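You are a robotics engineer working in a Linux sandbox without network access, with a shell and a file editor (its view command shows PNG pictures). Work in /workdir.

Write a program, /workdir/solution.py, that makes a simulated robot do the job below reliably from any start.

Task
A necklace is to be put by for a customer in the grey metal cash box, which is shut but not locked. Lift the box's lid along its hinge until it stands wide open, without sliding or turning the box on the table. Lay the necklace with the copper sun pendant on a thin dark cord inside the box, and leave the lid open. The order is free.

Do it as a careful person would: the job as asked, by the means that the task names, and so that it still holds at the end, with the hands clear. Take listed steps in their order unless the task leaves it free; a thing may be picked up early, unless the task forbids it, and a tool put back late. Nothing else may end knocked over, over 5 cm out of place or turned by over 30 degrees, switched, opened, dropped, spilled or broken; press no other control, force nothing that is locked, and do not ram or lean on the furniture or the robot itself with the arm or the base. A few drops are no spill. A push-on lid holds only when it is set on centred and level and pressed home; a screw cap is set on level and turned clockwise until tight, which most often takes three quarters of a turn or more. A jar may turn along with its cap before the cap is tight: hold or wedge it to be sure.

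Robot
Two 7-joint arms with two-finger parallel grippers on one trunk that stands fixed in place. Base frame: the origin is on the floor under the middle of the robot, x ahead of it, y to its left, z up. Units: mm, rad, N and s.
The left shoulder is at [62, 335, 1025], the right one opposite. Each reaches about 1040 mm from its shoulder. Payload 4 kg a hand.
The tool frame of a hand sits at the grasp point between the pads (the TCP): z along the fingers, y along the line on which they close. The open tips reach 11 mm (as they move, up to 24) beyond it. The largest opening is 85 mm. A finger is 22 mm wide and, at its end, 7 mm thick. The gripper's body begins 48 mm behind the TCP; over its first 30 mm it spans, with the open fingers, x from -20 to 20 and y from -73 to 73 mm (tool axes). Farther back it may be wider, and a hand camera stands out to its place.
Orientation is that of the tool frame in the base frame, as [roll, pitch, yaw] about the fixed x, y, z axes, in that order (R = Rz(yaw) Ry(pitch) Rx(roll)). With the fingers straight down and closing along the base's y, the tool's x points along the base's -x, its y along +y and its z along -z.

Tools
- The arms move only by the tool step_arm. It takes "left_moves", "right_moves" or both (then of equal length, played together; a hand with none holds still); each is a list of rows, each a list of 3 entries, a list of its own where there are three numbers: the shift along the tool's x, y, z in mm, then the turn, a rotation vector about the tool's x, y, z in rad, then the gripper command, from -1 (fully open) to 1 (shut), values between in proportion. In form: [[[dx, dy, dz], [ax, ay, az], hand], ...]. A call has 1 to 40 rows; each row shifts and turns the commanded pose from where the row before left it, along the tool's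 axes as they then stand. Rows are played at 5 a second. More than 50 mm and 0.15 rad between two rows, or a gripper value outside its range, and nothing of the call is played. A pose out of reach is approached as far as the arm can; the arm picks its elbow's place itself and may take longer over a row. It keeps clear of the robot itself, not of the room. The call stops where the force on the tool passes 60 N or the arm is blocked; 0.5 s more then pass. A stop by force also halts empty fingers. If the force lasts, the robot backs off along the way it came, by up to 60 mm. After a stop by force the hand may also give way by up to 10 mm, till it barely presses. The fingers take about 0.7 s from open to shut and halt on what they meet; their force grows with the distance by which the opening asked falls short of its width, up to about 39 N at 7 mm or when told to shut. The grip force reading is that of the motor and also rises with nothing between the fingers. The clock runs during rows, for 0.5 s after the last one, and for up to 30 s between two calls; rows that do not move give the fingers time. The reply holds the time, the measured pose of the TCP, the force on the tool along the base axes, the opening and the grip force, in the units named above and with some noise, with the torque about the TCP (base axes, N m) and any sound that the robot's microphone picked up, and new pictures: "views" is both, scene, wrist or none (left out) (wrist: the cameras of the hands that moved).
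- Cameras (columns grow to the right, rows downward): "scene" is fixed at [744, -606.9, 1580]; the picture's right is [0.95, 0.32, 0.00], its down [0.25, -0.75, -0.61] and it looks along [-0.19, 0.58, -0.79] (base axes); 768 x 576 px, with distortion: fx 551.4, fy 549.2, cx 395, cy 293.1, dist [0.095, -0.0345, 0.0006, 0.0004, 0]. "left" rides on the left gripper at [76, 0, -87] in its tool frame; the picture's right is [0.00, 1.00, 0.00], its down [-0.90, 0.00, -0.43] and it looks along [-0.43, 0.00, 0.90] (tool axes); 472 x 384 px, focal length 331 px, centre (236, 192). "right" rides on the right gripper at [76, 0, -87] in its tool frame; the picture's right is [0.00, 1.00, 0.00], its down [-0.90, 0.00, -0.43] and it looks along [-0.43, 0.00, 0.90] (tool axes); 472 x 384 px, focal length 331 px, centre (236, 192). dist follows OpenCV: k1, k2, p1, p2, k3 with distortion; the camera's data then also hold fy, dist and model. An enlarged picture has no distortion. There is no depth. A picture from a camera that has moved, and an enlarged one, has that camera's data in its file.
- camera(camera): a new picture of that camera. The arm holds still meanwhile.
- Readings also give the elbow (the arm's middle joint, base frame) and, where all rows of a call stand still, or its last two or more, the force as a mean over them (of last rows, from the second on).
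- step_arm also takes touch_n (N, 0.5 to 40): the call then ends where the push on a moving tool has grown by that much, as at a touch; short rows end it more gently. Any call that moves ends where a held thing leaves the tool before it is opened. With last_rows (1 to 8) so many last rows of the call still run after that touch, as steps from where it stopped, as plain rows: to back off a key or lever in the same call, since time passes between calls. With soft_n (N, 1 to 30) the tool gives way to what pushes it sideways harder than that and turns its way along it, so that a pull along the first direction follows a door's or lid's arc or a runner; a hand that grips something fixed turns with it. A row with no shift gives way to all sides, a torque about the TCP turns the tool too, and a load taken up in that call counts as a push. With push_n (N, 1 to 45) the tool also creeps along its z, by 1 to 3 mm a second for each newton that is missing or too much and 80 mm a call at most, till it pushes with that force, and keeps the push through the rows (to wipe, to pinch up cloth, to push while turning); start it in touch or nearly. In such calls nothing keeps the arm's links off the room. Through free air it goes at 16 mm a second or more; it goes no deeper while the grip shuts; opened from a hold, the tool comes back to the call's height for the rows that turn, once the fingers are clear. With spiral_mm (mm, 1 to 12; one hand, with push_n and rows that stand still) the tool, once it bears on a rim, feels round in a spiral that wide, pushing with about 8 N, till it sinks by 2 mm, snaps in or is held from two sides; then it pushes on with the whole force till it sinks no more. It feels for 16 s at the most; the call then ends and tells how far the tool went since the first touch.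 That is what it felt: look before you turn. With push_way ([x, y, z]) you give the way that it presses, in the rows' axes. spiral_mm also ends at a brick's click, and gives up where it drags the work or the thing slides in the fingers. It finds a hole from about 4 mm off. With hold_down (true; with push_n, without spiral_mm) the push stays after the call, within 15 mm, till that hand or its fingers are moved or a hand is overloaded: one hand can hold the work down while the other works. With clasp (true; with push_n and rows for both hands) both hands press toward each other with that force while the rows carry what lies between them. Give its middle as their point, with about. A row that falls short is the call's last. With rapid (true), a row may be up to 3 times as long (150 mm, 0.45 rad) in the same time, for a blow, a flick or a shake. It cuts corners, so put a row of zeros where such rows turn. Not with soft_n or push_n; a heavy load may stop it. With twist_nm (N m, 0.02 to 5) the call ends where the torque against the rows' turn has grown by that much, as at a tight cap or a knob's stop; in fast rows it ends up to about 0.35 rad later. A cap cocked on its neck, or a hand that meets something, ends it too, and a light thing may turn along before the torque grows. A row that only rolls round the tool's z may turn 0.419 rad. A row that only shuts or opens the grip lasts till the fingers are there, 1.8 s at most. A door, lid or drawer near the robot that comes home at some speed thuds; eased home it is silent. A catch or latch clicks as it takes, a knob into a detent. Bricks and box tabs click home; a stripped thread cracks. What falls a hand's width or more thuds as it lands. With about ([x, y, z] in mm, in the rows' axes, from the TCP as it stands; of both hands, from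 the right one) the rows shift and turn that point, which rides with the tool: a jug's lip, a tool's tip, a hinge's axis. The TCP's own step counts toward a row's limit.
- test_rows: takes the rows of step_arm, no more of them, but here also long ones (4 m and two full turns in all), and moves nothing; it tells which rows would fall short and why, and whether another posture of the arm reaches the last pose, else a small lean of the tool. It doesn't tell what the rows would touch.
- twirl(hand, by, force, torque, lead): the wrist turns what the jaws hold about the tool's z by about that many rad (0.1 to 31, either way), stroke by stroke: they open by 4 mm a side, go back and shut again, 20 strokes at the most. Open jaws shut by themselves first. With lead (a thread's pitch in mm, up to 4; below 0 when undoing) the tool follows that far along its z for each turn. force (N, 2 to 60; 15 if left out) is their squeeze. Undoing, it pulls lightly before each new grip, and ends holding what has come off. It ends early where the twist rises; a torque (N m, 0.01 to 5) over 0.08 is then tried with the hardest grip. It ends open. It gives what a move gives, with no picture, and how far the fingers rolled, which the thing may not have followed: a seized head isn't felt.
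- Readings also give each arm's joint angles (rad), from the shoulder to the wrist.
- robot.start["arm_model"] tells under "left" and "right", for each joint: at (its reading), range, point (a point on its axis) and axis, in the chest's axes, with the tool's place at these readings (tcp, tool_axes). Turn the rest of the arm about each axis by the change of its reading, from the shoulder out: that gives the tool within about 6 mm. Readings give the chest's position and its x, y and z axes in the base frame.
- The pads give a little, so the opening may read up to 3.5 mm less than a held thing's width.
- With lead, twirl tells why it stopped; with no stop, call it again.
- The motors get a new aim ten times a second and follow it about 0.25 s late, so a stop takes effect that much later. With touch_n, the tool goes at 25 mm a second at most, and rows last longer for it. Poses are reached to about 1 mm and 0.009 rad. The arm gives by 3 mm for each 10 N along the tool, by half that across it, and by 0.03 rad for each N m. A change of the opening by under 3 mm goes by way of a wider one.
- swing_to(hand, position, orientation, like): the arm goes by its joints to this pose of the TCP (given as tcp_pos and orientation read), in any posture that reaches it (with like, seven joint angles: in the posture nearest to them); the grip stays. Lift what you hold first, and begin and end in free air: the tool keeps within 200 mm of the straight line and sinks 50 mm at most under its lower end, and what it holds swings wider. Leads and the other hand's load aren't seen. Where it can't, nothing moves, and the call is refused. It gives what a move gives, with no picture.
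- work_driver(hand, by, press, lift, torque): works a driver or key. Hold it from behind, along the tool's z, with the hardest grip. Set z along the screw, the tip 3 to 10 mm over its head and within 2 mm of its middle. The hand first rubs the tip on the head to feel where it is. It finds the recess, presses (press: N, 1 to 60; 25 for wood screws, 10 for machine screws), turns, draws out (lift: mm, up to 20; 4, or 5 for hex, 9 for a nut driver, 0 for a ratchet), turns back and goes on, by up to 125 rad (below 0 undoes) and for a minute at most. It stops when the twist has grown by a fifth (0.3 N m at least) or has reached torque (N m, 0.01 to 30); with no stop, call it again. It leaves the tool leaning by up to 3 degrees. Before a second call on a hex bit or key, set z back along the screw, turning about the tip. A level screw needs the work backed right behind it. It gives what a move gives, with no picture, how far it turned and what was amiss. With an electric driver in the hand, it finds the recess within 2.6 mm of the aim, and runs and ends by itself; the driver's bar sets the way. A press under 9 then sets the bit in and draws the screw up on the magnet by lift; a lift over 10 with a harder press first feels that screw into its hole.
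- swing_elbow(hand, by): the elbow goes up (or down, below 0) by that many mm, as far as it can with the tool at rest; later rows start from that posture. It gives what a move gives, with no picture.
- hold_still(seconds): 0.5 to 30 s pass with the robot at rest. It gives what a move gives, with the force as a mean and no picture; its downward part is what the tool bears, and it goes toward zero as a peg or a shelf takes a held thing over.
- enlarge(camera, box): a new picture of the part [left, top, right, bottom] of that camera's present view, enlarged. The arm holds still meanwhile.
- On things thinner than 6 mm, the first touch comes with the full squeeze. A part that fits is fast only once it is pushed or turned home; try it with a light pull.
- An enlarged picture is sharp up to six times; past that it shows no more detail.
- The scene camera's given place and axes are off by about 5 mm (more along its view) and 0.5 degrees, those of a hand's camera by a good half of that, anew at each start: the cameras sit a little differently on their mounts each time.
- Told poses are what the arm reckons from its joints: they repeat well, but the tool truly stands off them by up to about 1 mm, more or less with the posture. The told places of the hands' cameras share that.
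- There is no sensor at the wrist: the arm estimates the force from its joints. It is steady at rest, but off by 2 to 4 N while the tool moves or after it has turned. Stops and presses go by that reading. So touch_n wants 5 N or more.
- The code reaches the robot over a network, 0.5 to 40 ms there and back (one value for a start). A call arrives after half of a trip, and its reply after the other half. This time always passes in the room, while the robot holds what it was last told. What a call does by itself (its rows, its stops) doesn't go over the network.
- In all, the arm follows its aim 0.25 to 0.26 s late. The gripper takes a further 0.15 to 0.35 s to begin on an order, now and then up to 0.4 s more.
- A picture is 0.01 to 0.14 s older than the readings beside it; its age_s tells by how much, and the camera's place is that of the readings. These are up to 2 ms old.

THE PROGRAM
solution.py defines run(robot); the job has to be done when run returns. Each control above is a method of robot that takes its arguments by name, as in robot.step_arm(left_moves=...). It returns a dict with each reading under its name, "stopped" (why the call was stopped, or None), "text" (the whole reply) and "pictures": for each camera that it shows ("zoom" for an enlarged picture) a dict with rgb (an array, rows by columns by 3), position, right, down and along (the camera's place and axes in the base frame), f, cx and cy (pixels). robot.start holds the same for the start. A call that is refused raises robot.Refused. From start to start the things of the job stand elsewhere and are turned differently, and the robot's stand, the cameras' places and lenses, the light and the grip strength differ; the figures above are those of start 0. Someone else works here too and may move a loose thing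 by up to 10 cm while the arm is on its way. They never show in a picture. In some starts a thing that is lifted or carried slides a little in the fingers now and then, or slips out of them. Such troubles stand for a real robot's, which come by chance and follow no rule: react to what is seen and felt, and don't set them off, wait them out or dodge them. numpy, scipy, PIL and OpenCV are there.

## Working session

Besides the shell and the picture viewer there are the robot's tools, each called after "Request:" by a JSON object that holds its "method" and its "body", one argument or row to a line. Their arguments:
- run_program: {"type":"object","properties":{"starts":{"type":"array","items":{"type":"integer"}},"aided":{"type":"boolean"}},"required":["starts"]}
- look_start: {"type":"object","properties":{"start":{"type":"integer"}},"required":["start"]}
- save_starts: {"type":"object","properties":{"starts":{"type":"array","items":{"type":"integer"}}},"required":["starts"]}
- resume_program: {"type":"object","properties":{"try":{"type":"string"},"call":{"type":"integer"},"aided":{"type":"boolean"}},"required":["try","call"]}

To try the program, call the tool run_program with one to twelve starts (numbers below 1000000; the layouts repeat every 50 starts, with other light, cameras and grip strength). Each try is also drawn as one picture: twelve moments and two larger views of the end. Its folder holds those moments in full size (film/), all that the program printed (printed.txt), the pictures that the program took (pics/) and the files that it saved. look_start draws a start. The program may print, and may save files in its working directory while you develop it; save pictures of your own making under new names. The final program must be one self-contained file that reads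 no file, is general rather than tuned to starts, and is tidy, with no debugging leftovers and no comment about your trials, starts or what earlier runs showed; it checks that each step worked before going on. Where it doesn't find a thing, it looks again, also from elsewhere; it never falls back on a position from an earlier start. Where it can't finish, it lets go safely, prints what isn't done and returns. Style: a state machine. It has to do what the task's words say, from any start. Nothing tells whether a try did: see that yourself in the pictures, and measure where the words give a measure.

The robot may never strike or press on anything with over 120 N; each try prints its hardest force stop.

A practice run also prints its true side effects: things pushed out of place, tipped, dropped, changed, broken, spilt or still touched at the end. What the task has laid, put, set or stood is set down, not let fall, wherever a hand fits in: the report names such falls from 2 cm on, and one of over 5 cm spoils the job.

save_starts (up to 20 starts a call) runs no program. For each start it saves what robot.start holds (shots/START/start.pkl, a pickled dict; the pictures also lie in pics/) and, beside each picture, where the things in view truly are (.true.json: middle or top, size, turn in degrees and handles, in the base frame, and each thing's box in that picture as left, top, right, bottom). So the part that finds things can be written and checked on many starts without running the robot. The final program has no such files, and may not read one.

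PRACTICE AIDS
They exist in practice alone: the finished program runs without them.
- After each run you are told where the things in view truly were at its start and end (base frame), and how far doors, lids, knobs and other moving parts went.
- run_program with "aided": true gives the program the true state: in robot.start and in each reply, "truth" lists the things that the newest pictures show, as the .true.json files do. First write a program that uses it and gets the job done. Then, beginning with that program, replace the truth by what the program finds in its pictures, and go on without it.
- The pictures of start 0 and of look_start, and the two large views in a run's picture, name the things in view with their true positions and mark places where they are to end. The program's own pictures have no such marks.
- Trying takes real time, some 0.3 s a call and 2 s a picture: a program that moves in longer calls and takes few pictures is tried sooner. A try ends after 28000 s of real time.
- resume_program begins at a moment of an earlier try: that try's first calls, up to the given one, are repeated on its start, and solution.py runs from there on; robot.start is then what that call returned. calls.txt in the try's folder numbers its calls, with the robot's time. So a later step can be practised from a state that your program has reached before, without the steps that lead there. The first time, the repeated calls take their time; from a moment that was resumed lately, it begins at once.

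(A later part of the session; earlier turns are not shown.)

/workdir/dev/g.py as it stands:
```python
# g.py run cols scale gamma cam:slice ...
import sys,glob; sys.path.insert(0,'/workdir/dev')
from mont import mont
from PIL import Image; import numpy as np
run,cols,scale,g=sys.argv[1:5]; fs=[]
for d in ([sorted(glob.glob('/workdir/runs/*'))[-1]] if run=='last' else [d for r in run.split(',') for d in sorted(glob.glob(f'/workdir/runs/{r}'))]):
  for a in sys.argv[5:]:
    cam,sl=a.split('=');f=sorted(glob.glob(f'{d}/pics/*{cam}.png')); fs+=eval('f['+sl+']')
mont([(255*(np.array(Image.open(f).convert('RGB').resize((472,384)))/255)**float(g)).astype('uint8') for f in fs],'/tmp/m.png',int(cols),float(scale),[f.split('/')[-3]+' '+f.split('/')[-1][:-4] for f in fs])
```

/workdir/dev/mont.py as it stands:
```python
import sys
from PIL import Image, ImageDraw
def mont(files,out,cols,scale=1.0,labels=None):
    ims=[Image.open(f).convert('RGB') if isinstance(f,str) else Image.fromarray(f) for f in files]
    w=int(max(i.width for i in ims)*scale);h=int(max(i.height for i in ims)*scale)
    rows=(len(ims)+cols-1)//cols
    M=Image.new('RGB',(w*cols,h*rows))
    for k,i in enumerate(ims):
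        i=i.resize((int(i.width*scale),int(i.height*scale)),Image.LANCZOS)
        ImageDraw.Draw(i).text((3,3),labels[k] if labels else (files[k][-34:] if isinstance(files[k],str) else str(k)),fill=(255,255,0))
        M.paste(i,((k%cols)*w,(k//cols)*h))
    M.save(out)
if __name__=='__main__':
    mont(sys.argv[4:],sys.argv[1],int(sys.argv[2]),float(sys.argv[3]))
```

Request:
{"method": "run_program", "body": {
  "starts": [700001,700056,700110,700164,700219,700274,700328,700383,700437,700492,700546,700598],
  "aided": true
}}

```text
start 700001: the program ran to its end; ended at 152 s after 92 calls; force stops 0; side effects: none; picture: runs/088_start700001/film.png
truly, at the start (base frame, mm): lid of the cash box middle [633.0, -314.0, 828.0], turned to -0.0 degrees (shut 0.0, open 100.0); copper sun necklace middle [691.0, 234.0, 753.0], turned -90.0 degrees; cash box middle [630.0, -315.0, 777.0], turned -74.0 degrees; cash box key middle [567.0, -341.0, 785.0], turned to 90.0 degrees (shut 0.0, open 90.0); turquoise shell pendant middle [580.0, 32.0, 757.0], turned -90.0 degrees; drop charm middle [577.0, 63.0, 756.0], turned -90.0 degrees; malachite sun pendant middle [585.0, -22.0, 758.0], turned -90.0 degrees; green stone pendant middle [581.0, 85.0, 759.0], turned -90.0 degrees; dolphin charm middle [586.0, 53.0, 756.0], turned -90.0 degrees; lapis sun pendant middle [585.0, -77.0, 758.0], turned -90.0 degrees; shell charm middle [602.0, 48.0, 756.0], turned -90.0 degrees; linen liner middle [602.0, 50.0, 753.0], turned -90.0 degrees; seahorse charm middle [609.0, 58.0, 758.0], turned -90.0 degrees; linen liner middle [602.0, -52.0, 754.0], turned -90.0 degrees; copper sun charm middle [616.0, 35.0, 758.0], turned -90.0 degrees; fish bead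 middle [626.0, 12.0, 757.0], turned -90.0 degrees
truly, at the end (base frame, mm): lid of the cash box middle [741.0, -283.0, 878.0], turned to 100.0 degrees (shut 0.0, open 100.0); copper sun necklace middle [630.0, -297.0, 757.0], turned -126.0 degrees; open cash box top [634.0, -314.0, 753.0], turned -74.0 degrees; cash box middle [630.0, -315.0, 777.0], turned -74.0 degrees; cash box key middle [567.0, -341.0, 785.0], turned to 90.0 degrees (shut 0.0, open 90.0); large hoop earring middle [692.0, 337.0, 751.0], turned -90.0 degrees; thick hoop earring middle [719.0, 330.0, 752.0], turned -90.0 degrees; large hoop earring middle [690.0, 313.0, 751.0], turned -90.0 degrees; rose quartz earring middle [643.0, 355.0, 754.0], turned -90.0 degrees; thick hoop earring middle [726.0, 310.0, 752.0], turned -90.0 degrees; round hoop earring middle [746.0, 325.0, 752.0], turned -90.0 degrees; oval hoop earring middle [688.0, 278.0, 752.0], turned -90.0 degrees; wire heart earring middle [700.0, 395.0, 752.0], turned -90.0 degrees; wire heart earring middle [633.0, 303.0, 752.0], turned -90.0 degrees; round hoop earring middle [751.0, 308.0, 752.0], turned -90.0 degrees; oblong hoop earring middle [723.0, 279.0, 751.0], turned -90.0 degrees
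truly, parts that move: lid of the cash box turns from 0 (shut) to 100 (open) degrees: -0 at the start, -0 to 100 on the way, 100 at the end; cash box key turns from 0 (shut) to 90 (open) degrees: 90 at the start, 90 to 90 on the way, 90 at the end
lean 16 roll -0 held:804 3.5:804 7:762 20:762 shed:762

start 700056: the program ran to its end; ended at 137 s after 92 calls; force stops 0; side effects: none; picture: runs/088_start700056/film.png
truly, at the start (base frame, mm): lid of the cash box middle [706.0, -302.0, 828.0], turned to -0.0 degrees (shut 0.0, open 100.0); copper sun necklace middle [691.0, 334.0, 753.0], turned -90.0 degrees; cash box middle [709.0, -302.0, 777.0], turned 90.0 degrees; malachite sun pendant middle [585.0, 78.0, 758.0], turned -90.0 degrees; turquoise shell pendant middle [580.0, 132.0, 757.0], turned -90.0 degrees; lapis sun pendant middle [585.0, 23.0, 758.0], turned -90.0 degrees; drop charm middle [577.0, 163.0, 756.0], turned -90.0 degrees; dolphin charm middle [586.0, 153.0, 756.0], turned -90.0 degrees; linen liner middle [602.0, 48.0, 754.0], turned -90.0 degrees; green stone pendant middle [581.0, 185.0, 759.0], turned -90.0 degrees; shell charm middle [602.0, 148.0, 756.0], turned -90.0 degrees; linen liner middle [602.0, 150.0, 753.0], turned -90.0 degrees; copper sun charm middle [616.0, 135.0, 758.0], turned -90.0 degrees; fish bead middle [626.0, 112.0, 757.0], turned -90.0 degrees; seahorse charm middle [609.0, 158.0, 758.0], turned -90.0 degrees; garnet sun pendant middle [625.0, 50.0, 758.0], turned -90.0 degrees
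truly, at the end (base frame, mm): lid of the cash box middle [593.0, -304.0, 878.0], turned to 100.0 degrees (shut 0.0, open 100.0); copper sun necklace middle [674.0, -310.0, 757.0], turned -13.0 degrees; open cash box top [704.0, -303.0, 753.0], turned 91.0 degrees; cash box middle [708.0, -303.0, 777.0], turned 91.0 degrees; cash box key middle [776.0, -295.0, 785.0], turned to 90.0 degrees (shut 0.0, open 90.0); jewellery brush middle [840.0, -240.0, 767.0], turned -90.0 degrees; turquoise wrapped pendant middle [822.0, -323.0, 754.0], turned -90.0 degrees; water jug middle [910.0, -385.0, 822.0], turned 110.0 degrees; wide plain copper ring middle [677.0, 251.0, 765.0], turned -90.0 degrees; carnelian copper ring middle [738.0, 263.0, 766.0], turned -91.0 degrees; jasper copper ring middle [690.0, 275.0, 757.0], turned -90.0 degrees; oval hoop earring middle [691.0, 359.0, 752.0], turned -90.0 degrees; narrow plain copper ring middle [751.0, 282.0, 760.0], turned -90.0 degrees; oval hoop earring middle [688.0, 378.0, 752.0], turned -90.0 degrees; oblong hoop earring middle [726.0, 364.0, 751.0], turned -90.0 degrees; wire heart earring middle [634.0, 368.0, 753.0], turned -90.0 degrees
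truly, parts that move: lid of the cash box turns from 0 (shut) to 100 (open) degrees: -0 at the start, -0 to 100 on the way, 100 at the end; cash box key turns from 0 (shut) to 90 (open) degrees: 90 at the start, 90 to 90 on the way, 90 at the end; start key of the ultrasonic cleaner slides from 0 (shut) to 2 (open) mm: -0 at the start, -0 to -0 on the way, -0 at the end
lean 24 roll -0 held:810 3.5:762 7:762 20:762 shed:762

start 700110: the program ran to its end; ended at 147 s after 91 calls; force stops 0; side effects: none; picture: runs/088_start700110/film.png
truly, at the start (base frame, mm): lid of the cash box middle [695.0, -292.0, 828.0], turned to -0.0 degrees (shut 0.0, open 100.0); copper sun necklace middle [741.0, 234.0, 753.0], turned -90.0 degrees; cash box middle [692.0, -293.0, 777.0], turned -67.0 degrees; cash box key middle [633.0, -326.0, 785.0], turned to 90.0 degrees (shut 0.0, open 90.0); green stone pendant middle [631.0, 85.0, 759.0], turned -90.0 degrees; drop charm middle [627.0, 63.0, 756.0], turned -90.0 degrees; turquoise shell pendant middle [630.0, 32.0, 757.0], turned -90.0 degrees; dolphin charm middle [636.0, 53.0, 756.0], turned -90.0 degrees; copper bangle middle [647.0, 150.0, 756.0], turned -90.0 degrees; shell charm middle [652.0, 48.0, 756.0], turned -90.0 degrees; linen liner middle [652.0, 152.0, 754.0], turned -90.0 degrees; linen liner middle [652.0, 50.0, 753.0], turned -90.0 degrees; seahorse charm middle [659.0, 58.0, 758.0], turned -90.0 degrees; lapis pendant middle [672.0, 82.0, 758.0], turned -90.0 degrees; malachite sun pendant middle [635.0, -22.0, 758.0], turned -90.0 degrees; copper sun charm middle [666.0, 35.0, 758.0], turned -90.0 degrees
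truly, at the end (base frame, mm): lid of the cash box middle [798.0, -247.0, 878.0], turned to 100.0 degrees (shut 0.0, open 100.0); copper sun necklace middle [690.0, -280.0, 757.0], turned -124.0 degrees; open cash box top [696.0, -291.0, 753.0], turned -66.0 degrees; cash box middle [692.0, -293.0, 777.0], turned -66.0 degrees; cash box key middle [633.0, -326.0, 785.0], turned to 90.0 degrees (shut 0.0, open 90.0); rose quartz earring middle [693.0, 355.0, 754.0], turned -90.0 degrees; wire heart earring middle [683.0, 303.0, 752.0], turned -90.0 degrees; large hoop earring middle [742.0, 337.0, 751.0], turned -90.0 degrees; large hoop earring middle [740.0, 313.0, 751.0], turned -90.0 degrees; wire heart earring middle [684.0, 268.0, 753.0], turned -90.0 degrees; fluted hoop earring middle [636.0, 360.0, 751.0], turned -90.0 degrees; rose quartz earring middle [686.0, 408.0, 754.0], turned -90.0 degrees; beaded ring earring middle [633.0, 305.0, 752.0], turned -90.0 degrees; oval hoop earring middle [738.0, 278.0, 752.0], turned -90.0 degrees; fluted hoop earring middle [638.0, 391.0, 751.0], turned -90.0 degrees; beaded ring earring middle [634.0, 278.0, 752.0], turned -90.0 degrees
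truly, parts that move: lid of the cash box turns from 0 (shut) to 100 (open) degrees: -0 at the start, -0 to 100 on the way, 100 at the end; cash box key turns from 0 (shut) to 90 (open) degrees: 90 at the start, 90 to 90 on the way, 90 at the end
lean 24 roll -0 held:807 3.5:807 7:762 20:762 shed:762

start 700164: the program ran to its end; ended at 139 s after 93 calls; force stops 0; side effects: none; picture: runs/088_start700164/film.png
truly, at the start (base frame, mm): lid of the cash box middle [751.0, -465.0, 828.0], turned to -0.0 degrees (shut 0.0, open 100.0); copper sun necklace middle [791.0, 234.0, 753.0], turned -90.0 degrees; cash box middle [750.0, -461.0, 777.0], turned -173.0 degrees; cash box key middle [735.0, -396.0, 785.0], turned to 90.0 degrees (shut 0.0, open 90.0); turquoise shell pendant middle [680.0, 32.0, 757.0], turned -90.0 degrees; malachite sun pendant middle [685.0, -22.0, 758.0], turned -90.0 degrees; lapis sun pendant middle [685.0, -77.0, 758.0], turned -90.0 degrees; green stone pendant middle [681.0, 85.0, 759.0], turned -90.0 degrees; dolphin charm middle [686.0, 53.0, 756.0], turned -90.0 degrees; linen liner middle [702.0, -52.0, 754.0], turned -90.0 degrees; shell charm middle [702.0, 48.0, 756.0], turned -90.0 degrees; linen liner middle [702.0, 50.0, 753.0], turned -90.0 degrees; seahorse charm middle [709.0, 58.0, 758.0], turned -90.0 degrees; copper sun charm middle [716.0, 36.0, 758.0], turned -90.0 degrees
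truly, at the end (base frame, mm): lid of the cash box middle [762.0, -576.0, 878.0], turned to 100.0 degrees (shut 0.0, open 100.0); copper sun necklace middle [738.0, -450.0, 757.0], turned -103.0 degrees; open cash box top [749.0, -466.0, 753.0], turned -173.0 degrees; cash box middle [748.0, -461.0, 777.0], turned -173.0 degrees; cash box key middle [733.0, -395.0, 785.0], turned to 90.0 degrees (shut 0.0, open 90.0); fluted hoop earring middle [686.0, 360.0, 751.0], turned -90.0 degrees; beaded ring earring middle [683.0, 305.0, 752.0], turned -90.0 degrees; rose quartz earring middle [743.0, 355.0, 754.0], turned -90.0 degrees; wire heart earring middle [733.0, 303.0, 752.0], turned -90.0 degrees; beaded ring earring middle [684.0, 278.0, 752.0], turned -90.0 degrees; fluted hoop earring middle [688.0, 392.0, 751.0], turned -90.0 degrees; wire heart earring middle [734.0, 268.0, 753.0], turned -90.0 degrees; large hoop earring middle [792.0, 337.0, 751.0], turned -90.0 degrees; large hoop earring middle [790.0, 313.0, 751.0], turned -90.0 degrees; oval hoop earring middle [788.0, 278.0, 752.0], turned -90.0 degrees; oval hoop earring middle [791.0, 259.0, 752.0], turned -90.0 degrees
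truly, parts that move: lid of the cash box turns from 0 (shut) to 100 (open) degrees: -0 at the start, -0 to 100 on the way, 100 at the end; cash box key turns from 0 (shut) to 90 (open) degrees: 90 at the start, 90 to 90 on the way, 90 at the end
lean 32 roll -0 held:807 3.5:807 7:807 20:806 shed:762

start 700219: the program ran to its end; ended at 149 s after 89 calls; force stops 0; side effects: none; picture: runs/088_start700219/film.png
truly, at the start (base frame, mm): lid of the cash box middle [624.0, -358.0, 828.0], turned to -0.0 degrees (shut 0.0, open 100.0); copper sun necklace middle [691.0, 284.0, 753.0], turned -90.0 degrees; cash box middle [620.0, -358.0, 777.0], turned -93.0 degrees; cash box key middle [553.0, -361.0, 785.0], turned to 90.0 degrees (shut 0.0, open 90.0); lapis sun pendant middle [585.0, -27.0, 758.0], turned -90.0 degrees; malachite sun pendant middle [585.0, 28.0, 758.0], turned -90.0 degrees; turquoise shell pendant middle [580.0, 82.0, 757.0], turned -90.0 degrees; linen liner middle [602.0, -2.0, 754.0], turned -90.0 degrees; drop charm middle [577.0, 113.0, 756.0], turned -90.0 degrees; dolphin charm middle [586.0, 103.0, 756.0], turned -90.0 degrees; green stone pendant middle [581.0, 135.0, 759.0], turned -90.0 degrees; shell charm middle [602.0, 98.0, 756.0], turned -90.0 degrees; garnet sun pendant middle [625.0, 0.0, 758.0], turned -90.0 degrees; linen liner middle [602.0, 100.0, 753.0], turned -90.0 degrees; fish bead middle [626.0, 62.0, 757.0], turned -90.0 degrees; copper sun charm middle [616.0, 86.0, 758.0], turned -90.0 degrees
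truly, at the end (base frame, mm): lid of the cash box middle [733.0, -368.0, 878.0], turned to 100.0 degrees (shut 0.0, open 100.0); copper sun necklace middle [595.0, -368.0, 757.0], turned -17.0 degrees; open cash box top [622.0, -363.0, 753.0], turned -93.0 degrees; cash box middle [617.0, -362.0, 777.0], turned -93.0 degrees; cash box key middle [550.0, -366.0, 785.0], turned to 90.0 degrees (shut 0.0, open 90.0); oval hoop earring middle [688.0, 328.0, 752.0], turned -90.0 degrees; oval hoop earring middle [691.0, 309.0, 752.0], turned -90.0 degrees; large hoop earring middle [690.0, 363.0, 751.0], turned -90.0 degrees; oblong hoop earring middle [723.0, 329.0, 751.0], turned -90.0 degrees; oblong hoop earring middle [726.0, 314.0, 751.0], turned -90.0 degrees; thick hoop earring middle [726.0, 360.0, 752.0], turned -90.0 degrees; wire heart earring middle [634.0, 318.0, 753.0], turned -90.0 degrees; thick hoop earring middle [719.0, 380.0, 752.0], turned -90.0 degrees; large hoop earring middle [692.0, 387.0, 751.0], turned -90.0 degrees; wire heart earring middle [633.0, 353.0, 752.0], turned -90.0 degrees; round hoop earring middle [751.0, 358.0, 752.0], turned -90.0 degrees
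truly, parts that move: lid of the cash box turns from 0 (shut) to 100 (open) degrees: -0 at the start, -0 to 100 on the way, 100 at the end; cash box key turns from 0 (shut) to 90 (open) degrees: 90 at the start, 90 to 90 on the way, 90 at the end
lean 24 roll -0 held:803 3.5:803 7:762 20:762 shed:762

start 700274: the program ran to its end; ended at 156 s after 90 calls; force stops 0; side effects: none; picture: runs/088_start700274/film.png
truly, at the start (base frame, mm): lid of the cash box middle [684.0, -289.0, 828.0], turned to -0.0 degrees (shut 0.0, open 100.0); copper sun necklace middle [741.0, 284.0, 753.0], turned -90.0 degrees; cash box middle [684.0, -286.0, 777.0], turned 176.0 degrees; turquoise shell pendant middle [630.0, 82.0, 757.0], turned -90.0 degrees; drop charm middle [627.0, 113.0, 756.0], turned -90.0 degrees; green stone pendant middle [631.0, 135.0, 759.0], turned -90.0 degrees; dolphin charm middle [636.0, 103.0, 756.0], turned -90.0 degrees; malachite sun pendant middle [635.0, 28.0, 758.0], turned -90.0 degrees; shell charm middle [652.0, 98.0, 756.0], turned -90.0 degrees; linen liner middle [652.0, 100.0, 753.0], turned -90.0 degrees; seahorse charm middle [659.0, 108.0, 758.0], turned -90.0 degrees; lapis sun pendant middle [635.0, -27.0, 758.0], turned -90.0 degrees; copper sun charm middle [666.0, 85.0, 758.0], turned -90.0 degrees; linen liner middle [652.0, -2.0, 754.0], turned -90.0 degrees; fish bead middle [676.0, 62.0, 757.0], turned -90.0 degrees; lapis pendant middle [672.0, 132.0, 758.0], turned -90.0 degrees
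truly, at the end (base frame, mm): lid of the cash box middle [676.0, -402.0, 878.0], turned to 100.0 degrees (shut 0.0, open 100.0); copper sun necklace middle [676.0, -266.0, 757.0], turned -110.0 degrees; open cash box top [683.0, -290.0, 753.0], turned 177.0 degrees; cash box middle [683.0, -286.0, 777.0], turned 177.0 degrees; cash box key middle [680.0, -218.0, 785.0], turned to 90.0 degrees (shut 0.0, open 90.0); wire heart earring middle [684.0, 318.0, 753.0], turned -90.0 degrees; wire heart earring middle [683.0, 353.0, 752.0], turned -90.0 degrees; oval hoop earring middle [738.0, 328.0, 752.0], turned -90.0 degrees; beaded ring earring middle [634.0, 328.0, 752.0], turned -90.0 degrees; rose quartz earring middle [693.0, 405.0, 754.0], turned -90.0 degrees; oval hoop earring middle [741.0, 309.0, 752.0], turned -90.0 degrees; large hoop earring middle [741.0, 363.0, 751.0], turned -90.0 degrees; beaded ring earring middle [633.0, 355.0, 752.0], turned -90.0 degrees; large hoop earring middle [742.0, 387.0, 751.0], turned -90.0 degrees; oblong hoop earring middle [773.0, 329.0, 751.0], turned -90.0 degrees; thick hoop earring middle [776.0, 360.0, 752.0], turned -90.0 degrees
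truly, parts that move: lid of the cash box turns from 0 (shut) to 100 (open) degrees: -0 at the start, -0 to 100 on the way, 100 at the end; cash box key turns from 0 (shut) to 90 (open) degrees: 90 at the start, 90 to 90 on the way, 90 at the end
lean 32 roll 0 held:807 3.5:783 7:762 20:762 shed:762

start 700328: the program ran to its end; ended at 153 s after 91 calls; force stops 0; side effects: none; picture: runs/088_start700328/film.png
truly, at the start (base frame, mm): lid of the cash box middle [713.0, -281.0, 828.0], turned to -0.0 degrees (shut 0.0, open 100.0); copper sun necklace middle [741.0, 284.0, 753.0], turned -90.0 degrees; cash box middle [710.0, -282.0, 777.0], turned -69.0 degrees; turquoise shell pendant middle [630.0, 82.0, 757.0], turned -90.0 degrees; drop charm middle [627.0, 113.0, 756.0], turned -90.0 degrees; green stone pendant middle [631.0, 135.0, 759.0], turned -90.0 degrees; cash box key middle [650.0, -313.0, 785.0], turned to 90.0 degrees (shut 0.0, open 90.0); dolphin charm middle [636.0, 103.0, 756.0], turned -90.0 degrees; malachite sun pendant middle [635.0, 28.0, 758.0], turned -90.0 degrees; shell charm middle [652.0, 98.0, 756.0], turned -90.0 degrees; linen liner middle [652.0, 100.0, 753.0], turned -90.0 degrees; seahorse charm middle [659.0, 108.0, 758.0], turned -90.0 degrees; copper sun charm middle [666.0, 85.0, 758.0], turned -90.0 degrees; copper bangle middle [647.0, 200.0, 756.0], turned -90.0 degrees; lapis pendant middle [672.0, 132.0, 758.0], turned -90.0 degrees; lapis sun pendant middle [635.0, -27.0, 758.0], turned -90.0 degrees
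truly, at the end (base frame, mm): lid of the cash box middle [818.0, -239.0, 878.0], turned to 100.0 degrees (shut 0.0, open 100.0); copper sun necklace middle [709.0, -264.0, 757.0], turned -121.0 degrees; open cash box top [715.0, -280.0, 753.0], turned -68.0 degrees; cash box middle [711.0, -282.0, 777.0], turned -68.0 degrees; cash box key middle [651.0, -313.0, 785.0], turned to 90.0 degrees (shut 0.0, open 90.0); wire heart earring middle [684.0, 318.0, 753.0], turned -90.0 degrees; wire heart earring middle [683.0, 353.0, 752.0], turned -90.0 degrees; oval hoop earring middle [738.0, 328.0, 752.0], turned -90.0 degrees; beaded ring earring middle [634.0, 328.0, 752.0], turned -90.0 degrees; oval hoop earring middle [741.0, 309.0, 752.0], turned -90.0 degrees; rose quartz earring middle [693.0, 405.0, 754.0], turned -90.0 degrees; beaded ring earring middle [633.0, 355.0, 752.0], turned -90.0 degrees; large hoop earring middle [741.0, 363.0, 751.0], turned -90.0 degrees; large hoop earring middle [742.0, 387.0, 751.0], turned -90.0 degrees; oblong hoop earring middle [773.0, 329.0, 751.0], turned -90.0 degrees; oblong hoop earring middle [776.0, 314.0, 751.0], turned -90.0 degrees
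truly, parts that move: lid of the cash box turns from 0 (shut) to 100 (open) degrees: -0 at the start, -0 to 100 on the way, 100 at the end; cash box key turns from 0 (shut) to 90 (open) degrees: 90 at the start, 90 to 90 on the way, 90 at the end
lean 32 roll -0 held:810 3.5:794 7:762 20:762 shed:762

start 700383: the program ran to its end; ended at 175 s after 105 calls; force stops 0; side effects: none; picture: runs/088_start700383/film.png
truly, at the start (base frame, mm): lid of the cash box middle [722.0, -267.0, 828.0], turned to -0.0 degrees (shut 0.0, open 100.0); copper sun necklace middle [791.0, 334.0, 753.0], turned -90.0 degrees; cash box middle [725.0, -267.0, 777.0], turned 87.0 degrees; turquoise shell pendant middle [680.0, 132.0, 757.0], turned -90.0 degrees; malachite sun pendant middle [685.0, 78.0, 758.0], turned -90.0 degrees; drop charm middle [677.0, 163.0, 756.0], turned -90.0 degrees; lapis sun pendant middle [685.0, 23.0, 758.0], turned -90.0 degrees; dolphin charm middle [686.0, 153.0, 756.0], turned -90.0 degrees; green stone pendant middle [681.0, 185.0, 759.0], turned -90.0 degrees; linen liner middle [702.0, 48.0, 754.0], turned -90.0 degrees; shell charm middle [702.0, 148.0, 756.0], turned -90.0 degrees; linen liner middle [702.0, 150.0, 753.0], turned -90.0 degrees; seahorse charm middle [709.0, 158.0, 758.0], turned -90.0 degrees; copper sun charm middle [716.0, 135.0, 758.0], turned -90.0 degrees; fish bead middle [726.0, 112.0, 757.0], turned -90.0 degrees; garnet sun pendant middle [725.0, 50.0, 758.0], turned -90.0 degrees
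truly, at the end (base frame, mm): lid of the cash box middle [607.0, -262.0, 878.0], turned to 100.0 degrees (shut 0.0, open 100.0); copper sun necklace middle [703.0, -276.0, 757.0], turned -23.0 degrees; open cash box top [718.0, -267.0, 753.0], turned 87.0 degrees; cash box middle [722.0, -268.0, 777.0], turned 87.0 degrees; cash box key middle [790.0, -264.0, 785.0], turned to 90.0 degrees (shut 0.0, open 90.0); beaded ring earring middle [684.0, 378.0, 752.0], turned -90.0 degrees; wire heart earring middle [734.0, 368.0, 753.0], turned -90.0 degrees; copper bangle middle [697.0, 250.0, 756.0], turned -90.0 degrees; beaded ring earring middle [683.0, 405.0, 752.0], turned -90.0 degrees; linen liner middle [702.0, 252.0, 754.0], turned -90.0 degrees; wide plain copper ring middle [777.0, 251.0, 765.0], turned -90.0 degrees; wire heart earring middle [733.0, 403.0, 752.0], turned -90.0 degrees; jasper copper ring middle [790.0, 275.0, 757.0], turned -90.0 degrees; oval hoop earring middle [791.0, 359.0, 752.0], turned -90.0 degrees; oval hoop earring middle [788.0, 378.0, 752.0], turned -90.0 degrees; rose quartz earring middle [743.0, 455.0, 754.0], turned -90.0 degrees
truly, parts that move: lid of the cash box turns from 0 (shut) to 100 (open) degrees: -0 at the start, -0 to 100 on the way, 100 at the end; cash box key turns from 0 (shut) to 90 (open) degrees: 90 at the start, 90 to 90 on the way, 90 at the end
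lean 32 roll 0 held:805 3.5:805 7:762 20:762 shed:762

start 700437: the program ran to its end; ended at 179 s after 113 calls; force stops 0; side effects: none; picture: runs/088_start700437/film.png
truly, at the start (base frame, mm): lid of the cash box middle [689.0, -390.0, 828.0], turned to -0.0 degrees (shut 0.0, open 100.0); copper sun necklace middle [741.0, 234.0, 753.0], turned -90.0 degrees; cash box middle [692.0, -392.0, 777.0], turned 65.0 degrees; turquoise shell pendant middle [630.0, 32.0, 757.0], turned -90.0 degrees; malachite sun pendant middle [635.0, -22.0, 758.0], turned -90.0 degrees; lapis sun pendant middle [635.0, -77.0, 758.0], turned -90.0 degrees; drop charm middle [627.0, 63.0, 756.0], turned -90.0 degrees; dolphin charm middle [636.0, 53.0, 756.0], turned -90.0 degrees; green stone pendant middle [631.0, 85.0, 759.0], turned -90.0 degrees; linen liner middle [652.0, -52.0, 754.0], turned -90.0 degrees; shell charm middle [652.0, 48.0, 756.0], turned -90.0 degrees; linen liner middle [652.0, 50.0, 753.0], turned -90.0 degrees; cash box key middle [756.0, -414.0, 785.0], turned to 90.0 degrees (shut 0.0, open 90.0); seahorse charm middle [659.0, 58.0, 758.0], turned -90.0 degrees; copper sun charm middle [666.0, 36.0, 758.0], turned -90.0 degrees; fish bead middle [676.0, 12.0, 757.0], turned -90.0 degrees
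truly, at the end (base frame, mm): lid of the cash box middle [583.0, -340.0, 878.0], turned to 100.0 degrees (shut 0.0, open 100.0); copper sun necklace middle [660.0, -387.0, 757.0], turned -38.0 degrees; open cash box top [684.0, -387.0, 753.0], turned 65.0 degrees; cash box middle [688.0, -389.0, 777.0], turned 65.0 degrees; cash box key middle [752.0, -411.0, 785.0], turned to 90.0 degrees (shut 0.0, open 90.0); rose quartz earring middle [693.0, 355.0, 754.0], turned -90.0 degrees; wire heart earring middle [683.0, 303.0, 752.0], turned -90.0 degrees; large hoop earring middle [742.0, 337.0, 751.0], turned -90.0 degrees; large hoop earring middle [740.0, 313.0, 751.0], turned -90.0 degrees; wire heart earring middle [684.0, 268.0, 753.0], turned -90.0 degrees; rose quartz earring middle [686.0, 409.0, 754.0], turned -90.0 degrees; fluted hoop earring middle [636.0, 360.0, 751.0], turned -90.0 degrees; beaded ring earring middle [633.0, 305.0, 752.0], turned -90.0 degrees; oval hoop earring middle [738.0, 278.0, 752.0], turned -90.0 degrees; thick hoop earring middle [769.0, 330.0, 752.0], turned -90.0 degrees; fluted hoop earring middle [638.0, 392.0, 751.0], turned -90.0 degrees
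truly, parts that move: lid of the cash box turns from 0 (shut) to 100 (open) degrees: -0 at the start, -0 to 100 on the way, 100 at the end; cash box key turns from 0 (shut) to 90 (open) degrees: 90 at the start, 90 to 90 on the way, 90 at the end
lean 24 roll 0 held:813 3.5:813 7:762 20:762 shed:762

start 700492: the program ran to its end; ended at 150 s after 94 calls; force stops 0; side effects: none; picture: runs/088_start700492/film.png
truly, at the start (base frame, mm): lid of the cash box middle [679.0, -388.0, 828.0], turned to -0.0 degrees (shut 0.0, open 100.0); copper sun necklace middle [741.0, 234.0, 753.0], turned -90.0 degrees; cash box middle [676.0, -389.0, 777.0], turned -77.0 degrees; cash box key middle [611.0, -410.0, 785.0], turned to 90.0 degrees (shut 0.0, open 90.0)
truly, at the end (base frame, mm): lid of the cash box middle [789.0, -364.0, 878.0], turned to 100.0 degrees (shut 0.0, open 100.0); copper sun necklace middle [668.0, -380.0, 757.0], turned -135.0 degrees; open cash box top [680.0, -388.0, 753.0], turned -77.0 degrees; cash box middle [676.0, -389.0, 777.0], turned -77.0 degrees; cash box key middle [612.0, -410.0, 785.0], turned to 90.0 degrees (shut 0.0, open 90.0); rose quartz earring middle [693.0, 355.0, 754.0], turned -90.0 degrees; wire heart earring middle [683.0, 303.0, 752.0], turned -90.0 degrees; large hoop earring middle [742.0, 337.0, 751.0], turned -90.0 degrees; large hoop earring middle [740.0, 313.0, 751.0], turned -90.0 degrees; wire heart earring middle [684.0, 268.0, 753.0], turned -90.0 degrees; fluted hoop earring middle [636.0, 360.0, 751.0], turned -90.0 degrees; rose quartz earring middle [686.0, 409.0, 754.0], turned -90.0 degrees; beaded ring earring middle [633.0, 305.0, 752.0], turned -90.0 degrees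; oval hoop earring middle [738.0, 278.0, 752.0], turned -90.0 degrees; thick hoop earring middle [769.0, 330.0, 752.0], turned -90.0 degrees; beaded ring earring middle [634.0, 278.0, 752.0], turned -90.0 degrees
truly, parts that move: lid of the cash box turns from 0 (shut) to 100 (open) degrees: -0 at the start, -0 to 100 on the way, 100 at the end; cash box key turns from 0 (shut) to 90 (open) degrees: 90 at the start, 90 to 90 on the way, 90 at the end
lean 24 roll -0 held:804 3.5:803 7:762 20:762 shed:762

start 700546: the program ran to its end; ended at 140 s after 95 calls; force stops 0; side effects: none; picture: runs/088_start700546/film.png
truly, at the start (base frame, mm): lid of the cash box middle [748.0, -403.0, 828.0], turned to -0.0 degrees (shut 0.0, open 100.0); copper sun necklace middle [791.0, 234.0, 753.0], turned -90.0 degrees; cash box middle [751.0, -402.0, 777.0], turned 106.0 degrees; turquoise shell pendant middle [680.0, 32.0, 757.0], turned -90.0 degrees; drop charm middle [677.0, 63.0, 756.0], turned -90.0 degrees; green stone pendant middle [681.0, 85.0, 759.0], turned -90.0 degrees; dolphin charm middle [686.0, 53.0, 756.0], turned -90.0 degrees; malachite sun pendant middle [685.0, -22.0, 758.0], turned -90.0 degrees; shell charm middle [702.0, 48.0, 756.0], turned -90.0 degrees; linen liner middle [702.0, 50.0, 753.0], turned -90.0 degrees; seahorse charm middle [709.0, 58.0, 758.0], turned -90.0 degrees; copper sun charm middle [716.0, 35.0, 758.0], turned -90.0 degrees; lapis pendant middle [722.0, 82.0, 758.0], turned -90.0 degrees; copper bangle middle [697.0, 150.0, 756.0], turned -90.0 degrees; fish bead middle [726.0, 12.0, 757.0], turned -90.0 degrees; lapis sun pendant middle [685.0, -77.0, 758.0], turned -90.0 degrees
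truly, at the end (base frame, mm): lid of the cash box middle [640.0, -434.0, 878.0], turned to 100.0 degrees (shut 0.0, open 100.0); copper sun necklace middle [744.0, -390.0, 757.0], turned -130.0 degrees; open cash box top [747.0, -403.0, 753.0], turned 106.0 degrees; cash box middle [751.0, -402.0, 777.0], turned 106.0 degrees; cash box key middle [814.0, -377.0, 785.0], turned to 90.0 degrees (shut 0.0, open 90.0); fluted hoop earring middle [686.0, 360.0, 751.0], turned -90.0 degrees; beaded ring earring middle [683.0, 305.0, 752.0], turned -90.0 degrees; jewellery brush middle [940.0, -340.0, 767.0], turned -90.0 degrees; rose quartz earring middle [743.0, 355.0, 754.0], turned -90.0 degrees; wire heart earring middle [733.0, 303.0, 752.0], turned -90.0 degrees; beaded ring earring middle [684.0, 278.0, 752.0], turned -90.0 degrees; fluted hoop earring middle [688.0, 391.0, 751.0], turned -90.0 degrees; wire heart earring middle [734.0, 268.0, 753.0], turned -90.0 degrees; rose quartz earring middle [736.0, 408.0, 754.0], turned -90.0 degrees; turquoise wrapped pendant middle [922.0, -423.0, 754.0], turned -90.0 degrees; large hoop earring middle [792.0, 337.0, 751.0], turned -90.0 degrees
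truly, parts that move: lid of the cash box turns from 0 (shut) to 100 (open) degrees: -0 at the start, -0 to 100 on the way, 100 at the end; cash box key turns from 0 (shut) to 90 (open) degrees: 90 at the start, 90 to 90 on the way, 90 at the end
lean 32 roll 0 held:808 3.5:808 7:762 20:762 shed:762

start 700598: the program ran to its end; ended at 140 s after 92 calls; force stops 0; side effects: none; picture: runs/088_start700598/film.png
truly, at the start (base frame, mm): lid of the cash box middle [675.0, -254.0, 828.0], turned to -0.0 degrees (shut 0.0, open 100.0); copper sun necklace middle [741.0, 334.0, 753.0], turned -90.0 degrees; cash box middle [678.0, -254.0, 777.0], turned 94.0 degrees; lapis sun pendant middle [635.0, 23.0, 758.0], turned -90.0 degrees; malachite sun pendant middle [635.0, 78.0, 758.0], turned -90.0 degrees; turquoise shell pendant middle [630.0, 132.0, 757.0], turned -90.0 degrees; linen liner middle [652.0, 48.0, 754.0], turned -90.0 degrees; garnet sun pendant middle [675.0, 50.0, 758.0], turned -90.0 degrees; dolphin charm middle [636.0, 153.0, 756.0], turned -90.0 degrees; drop charm middle [627.0, 163.0, 756.0], turned -90.0 degrees; fish bead middle [676.0, 112.0, 757.0], turned -90.0 degrees; shell charm middle [652.0, 148.0, 756.0], turned -90.0 degrees; copper sun charm middle [666.0, 135.0, 758.0], turned -90.0 degrees; linen liner middle [652.0, 150.0, 753.0], turned -90.0 degrees; green stone pendant middle [631.0, 185.0, 759.0], turned -90.0 degrees; seahorse charm middle [659.0, 158.0, 758.0], turned -90.0 degrees
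truly, at the end (base frame, mm): lid of the cash box middle [561.0, -262.0, 878.0], turned to 100.0 degrees (shut 0.0, open 100.0); copper sun necklace middle [647.0, -262.0, 757.0], turned -12.0 degrees; open cash box top [672.0, -255.0, 753.0], turned 94.0 degrees; cash box middle [676.0, -254.0, 777.0], turned 94.0 degrees; cash box key middle [743.0, -243.0, 785.0], turned to 90.0 degrees (shut 0.0, open 90.0); wire heart earring middle [684.0, 368.0, 753.0], turned -90.0 degrees; wide plain copper ring middle [727.0, 251.0, 765.0], turned -90.0 degrees; jasper copper ring middle [740.0, 275.0, 757.0], turned -90.0 degrees; oval hoop earring middle [741.0, 359.0, 752.0], turned -90.0 degrees; oval hoop earring middle [738.0, 378.0, 752.0], turned -90.0 degrees; wire heart earring middle [683.0, 403.0, 752.0], turned -90.0 degrees; beaded ring earring middle [634.0, 378.0, 752.0], turned -90.0 degrees; copper bangle middle [647.0, 250.0, 756.0], turned -90.0 degrees; carnelian copper ring middle [788.0, 263.0, 766.0], turned -91.0 degrees; linen liner middle [652.0, 252.0, 754.0], turned -90.0 degrees; amethyst copper ring middle [747.0, 248.0, 757.0], turned -90.0 degrees
truly, parts that move: lid of the cash box turns from 0 (shut) to 100 (open) degrees: -0 at the start, -0 to 100 on the way, 100 at the end; cash box key turns from 0 (shut) to 90 (open) degrees: 90 at the start, 90 to 90 on the way, 90 at the end
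lean 8 roll -0 held:806 3.5:806 7:762 20:762 shed:762
```

```bash
cd /workdir; grep -n "def necklace_in_box" -A48 src/f_necklace.py; for s in 700383 700437 700219; do ls runs/088_start$s/pics | grep png | tr '\n' ' '; echo; done; python3 dev/g.py '088_start700383,088_start700437' 3 1 0.6 right=-6:-3
```

```text
127:def necklace_in_box(views, box):
128-    """The necklace that two views into the box show, or None; and whether both its ends are on the floor."""
129-    floor, sights = box.middle + (Box.FLOOR + 1.5) * UP, {}
130-    for view in views:
131-        view.position += (box.middle - fit_box([view], box, Box.WIDE_OPEN).middle) * [1, 1, 0]
132-        plan = Plan(view, floor, 230, contrast=0.05)
133-        sights[view] = plan, [sun for sun in plan.suns(24) if box.beyond_walls(sun[0]) < 70]
134-        rim = view.at_height(plan.grid, box.hinge[2])
135-        off_the_edges = (np.abs(box.beyond_walls(plan.grid) + 3) > 5) & (np.abs(box.beyond_walls(rim)) > 6)
136-        plan.free *= off_the_edges & (box.local(rim)[..., 0] > 0)
137-    guesses = [(sights[view][0].trace(*sun), view, other)
138-               for view, other in (views, views[::-1]) for sun in sights[view][1]]
139-    guesses = [guess for guess in guesses if np.sum(guess[0].clarity[box.beyond_walls(guess[0].cord) < 0] > 0.6) >= 14]
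140-    if not guesses:
141-        return None, False
142-    found, view, other = max(guesses, key=lambda guess: guess[0].likeness + 2 * guess[0].clarity.mean())
143-    (plan, suns), tail = sights[other], CORD_MARKS >= 200
144-    runs = np.gradient(found.cord[tail], axis=0)
145-    matches = [plan.cord_strength(other.at_height(view.at_height(found.cord[tail], floor[2] + rise), floor[2]),
146-                                  np.arctan2(runs[:, 1], runs[:, 0]), STRAND_GAPS[-1]) for rise in range(-10, 19, 2)]
147-    tail_down = np.minimum(matches, found.clarity[tail]).mean(1).max() > 0.33
148-    return found, tail_down and any(np.linalg.norm(sun - found.sun) < 10 for sun, _ in suns)
149-
150-
151-def cord_in_hand(view, pose):
152-    """Whether a hand's own camera sees a dark cord run out from behind its shut pads."""
153-    column, row = view.project(pose[0] + pose[1] @ (CRADLE + 11 * AHEAD))
154-    slope, bend, rise = np.meshgrid(np.arange(-0.4, 0.4, 0.01), np.arange(-6, 7) * 1e-4, np.arange(130, row - 2, 4))
155-    pixels = np.stack([column + (slope + bend * (rise - 200)) * rise, row - rise], -1)
156-    shade = cv2.GaussianBlur(view.log.mean(2), (0, 0), 2.0)
157-    left, middle, right = (sample(shade, pixels + [aside, 0]) for aside in (-13, 0, 13))
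158-    return np.clip((np.minimum(left, right) - middle) / 0.4, 0, 1).mean(-1).max() > 0.65
159-
160-
161-def crowding(view, point, along):
162-    """From -1 to 1: how much more of the table is covered to the left of the cord than to its right."""
163-    plan = Plan(view, point, 70)
164-    covered = plan.free - plan.bare
165-    runs, sides = np.mgrid[-40:20, 18:40][..., None]
166-    left, right = (plan.at(covered, point + runs * along + side * sides * np.cross(UP, along)).mean()
167-                   for side in (1, -1))
168-    return np.clip((left - right) / 0.3, -1, 1)
169-
170-
171-def hanging_sun(views, hold, tail):
172-    """Where all the views show the pendant, hanging from the hold on the side away from the tail; or None."""
173-    offsets = np.mgrid[-180:10:2.5, -80:81:2.5, -180:40:2.5].reshape(3, -1).T
174-    lengths = np.linalg.norm(offsets, axis=1)
175-    offsets = offsets[(lengths > 55) & (lengths < 180) & (np.abs(offsets[:, 1]) < 20 - offsets[:, 0])]
000_left.png 000_right.png 000_scene.png 001_left.png 002_right.png 003_right.png 004_scene.png 014_right.png 019_right.png 034_right.png 039_right.png 055_right.png 057_left.png 058_zoom.png 067_left.png 080_right.png 087_right.png 093_left.png 094_zoom.png 096_left.png 097_zoom.png 099_left.png 100_zoom.png 108_right.png 110_right.png 112_right.png 114_right.png 117_right.png 123_right.png 125_right.png 128_right.png 
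000_left.png 000_right.png 000_scene.png 001_left.png 002_right.png 003_right.png 004_scene.png 015_right.png 020_right.png 036_right.png 041_right.png 056_right.png 058_left.png 059_zoom.png 068_left.png 081_right.png 088_right.png 094_left.png 095_zoom.png 098_left.png 099_zoom.png 101_left.png 102_zoom.png 114_right.png 116_right.png 118_right.png 120_right.png 123_right.png 129_right.png 131_right.png 137_right.png 
000_left.png 000_right.png 000_scene.png 001_left.png 002_right.png 003_right.png 004_scene.png 014_right.png 019_right.png 024_right.png 033_right.png 035_left.png 036_zoom.png 045_left.png 058_right.png 065_right.png 071_left.png 072_zoom.png 074_left.png 075_zoom.png 077_left.png 078_zoom.png 088_right.png 091_right.png 093_right.png 095_right.png 098_right.png 104_right.png 107_right.png 109_right.png 
```

View /tmp/m.png

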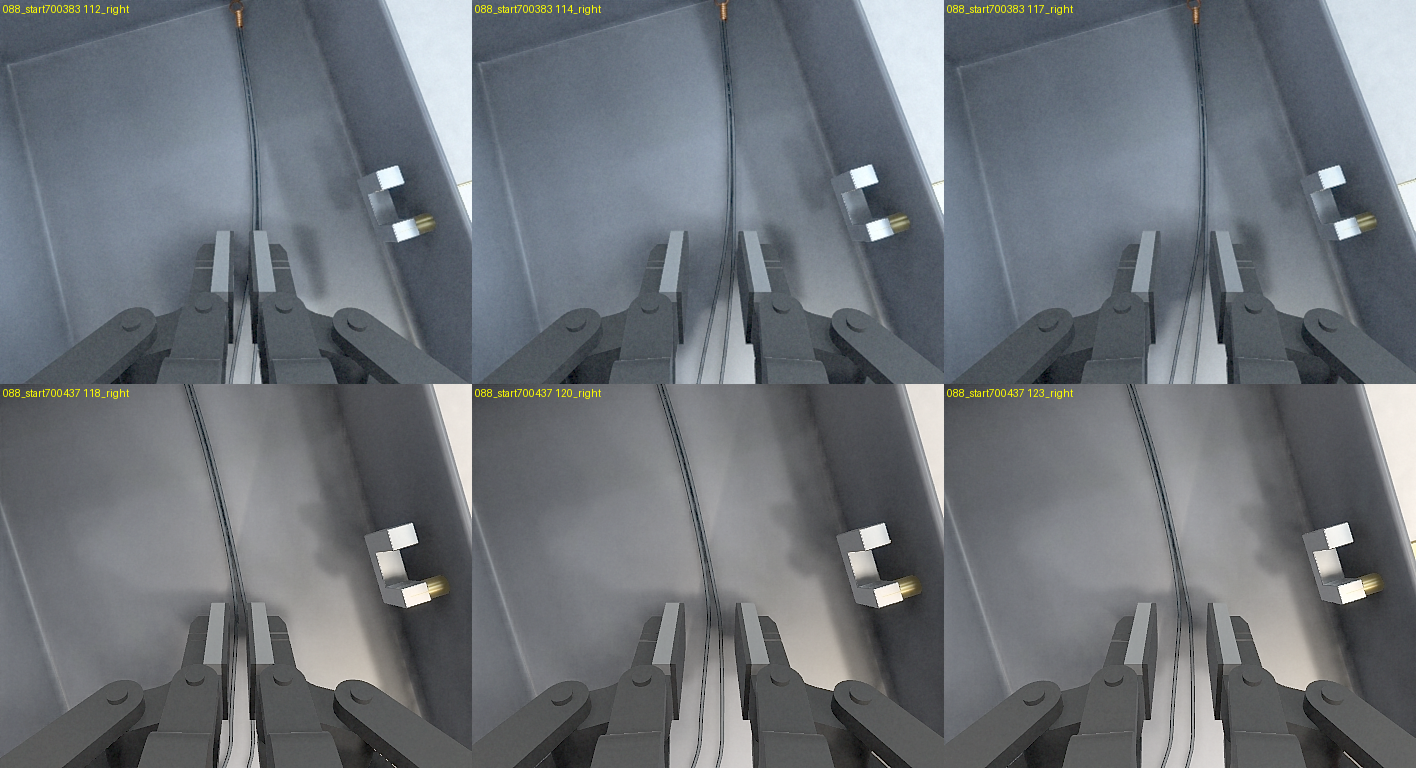

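```bash
cd /workdir; python3 dev/g.py '088_start700383,088_start700437,088_start700219' 5 0.7 0.6 right=3:8; sed -n 12,36p runs/088_start700383/calls.txt | tr '\n' ';'; echo; sed -n 12,36p runs/088_start700437/calls.txt | tr '\n' ';'; diff /tmp/solution_073.py /tmp/solution_081.py
```

```text
12 14.2 s camera;13 15.4 s test_rows;14 18.9 s step_arm;15 20.1 s step_arm;16 20.1 s camera;17 20.1 s test_rows;18 23.1 s step_arm;19 25.5 s step_arm;20 27.8 s step_arm;21 29.3 s step_arm;22 33.6 s step_arm;23 34.4 s step_arm;24 35.9 s step_arm;25 35.9 s test_rows;26 38.8 s step_arm;27 39.5 s step_arm;28 39.6 s camera;29 49.3 s swing_to;30 50.5 s step_arm;31 51.7 s step_arm;32 51.8 s camera;33 51.8 s test_rows;34 54.8 s step_arm;35 56.5 s step_arm;36 58.9 s step_arm;
12 14.8 s step_arm;13 14.8 s camera;14 25.2 s swing_to;15 26.7 s step_arm;16 27.6 s step_arm;17 27.6 s camera;18 27.7 s test_rows;19 30.8 s step_arm;20 33.2 s step_arm;21 35.5 s step_arm;22 37.0 s step_arm;23 41.4 s step_arm;24 42.1 s step_arm;25 43.6 s step_arm;26 50.8 s swing_to;27 51.5 s step_arm;28 52.2 s step_arm;29 52.3 s camera;30 53.2 s test_rows;31 55.7 s step_arm;32 56.7 s step_arm;33 56.7 s camera;34 56.8 s test_rows;35 59.9 s step_arm;36 61.6 s step_arm;1031a1032
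>     A last stroke back and forth lets a pendant that has caught on the wall down to the floor.
1043c1044
<                              (drop + 38, 20), (drop + 28, 0), (0, 5)):
---
>                              (drop + 38, 20), (drop + 28, 0), (0, 5), (0, 19), (0, 5)):
1364,1366c1365,1367
<         arm, poses = self.right, self.way.poses
<         arm.move(poses[:-4], step=20, turn=0.1)
<         arm.move(poses[-4:], step=8)
---
>         arm, above, inside = self.right, self.way.poses[:-6], self.way.poses[-6:]
>         arm.move(above, step=20, turn=0.1)
>         arm.move(inside, step=8)
1368c1369
<         arm.move([arm.shifted(60 * UP), poses[-5], poses[-6]], step=25)
---
>         arm.move([arm.shifted(60 * UP), above[-1], above[-2]], step=25)
```

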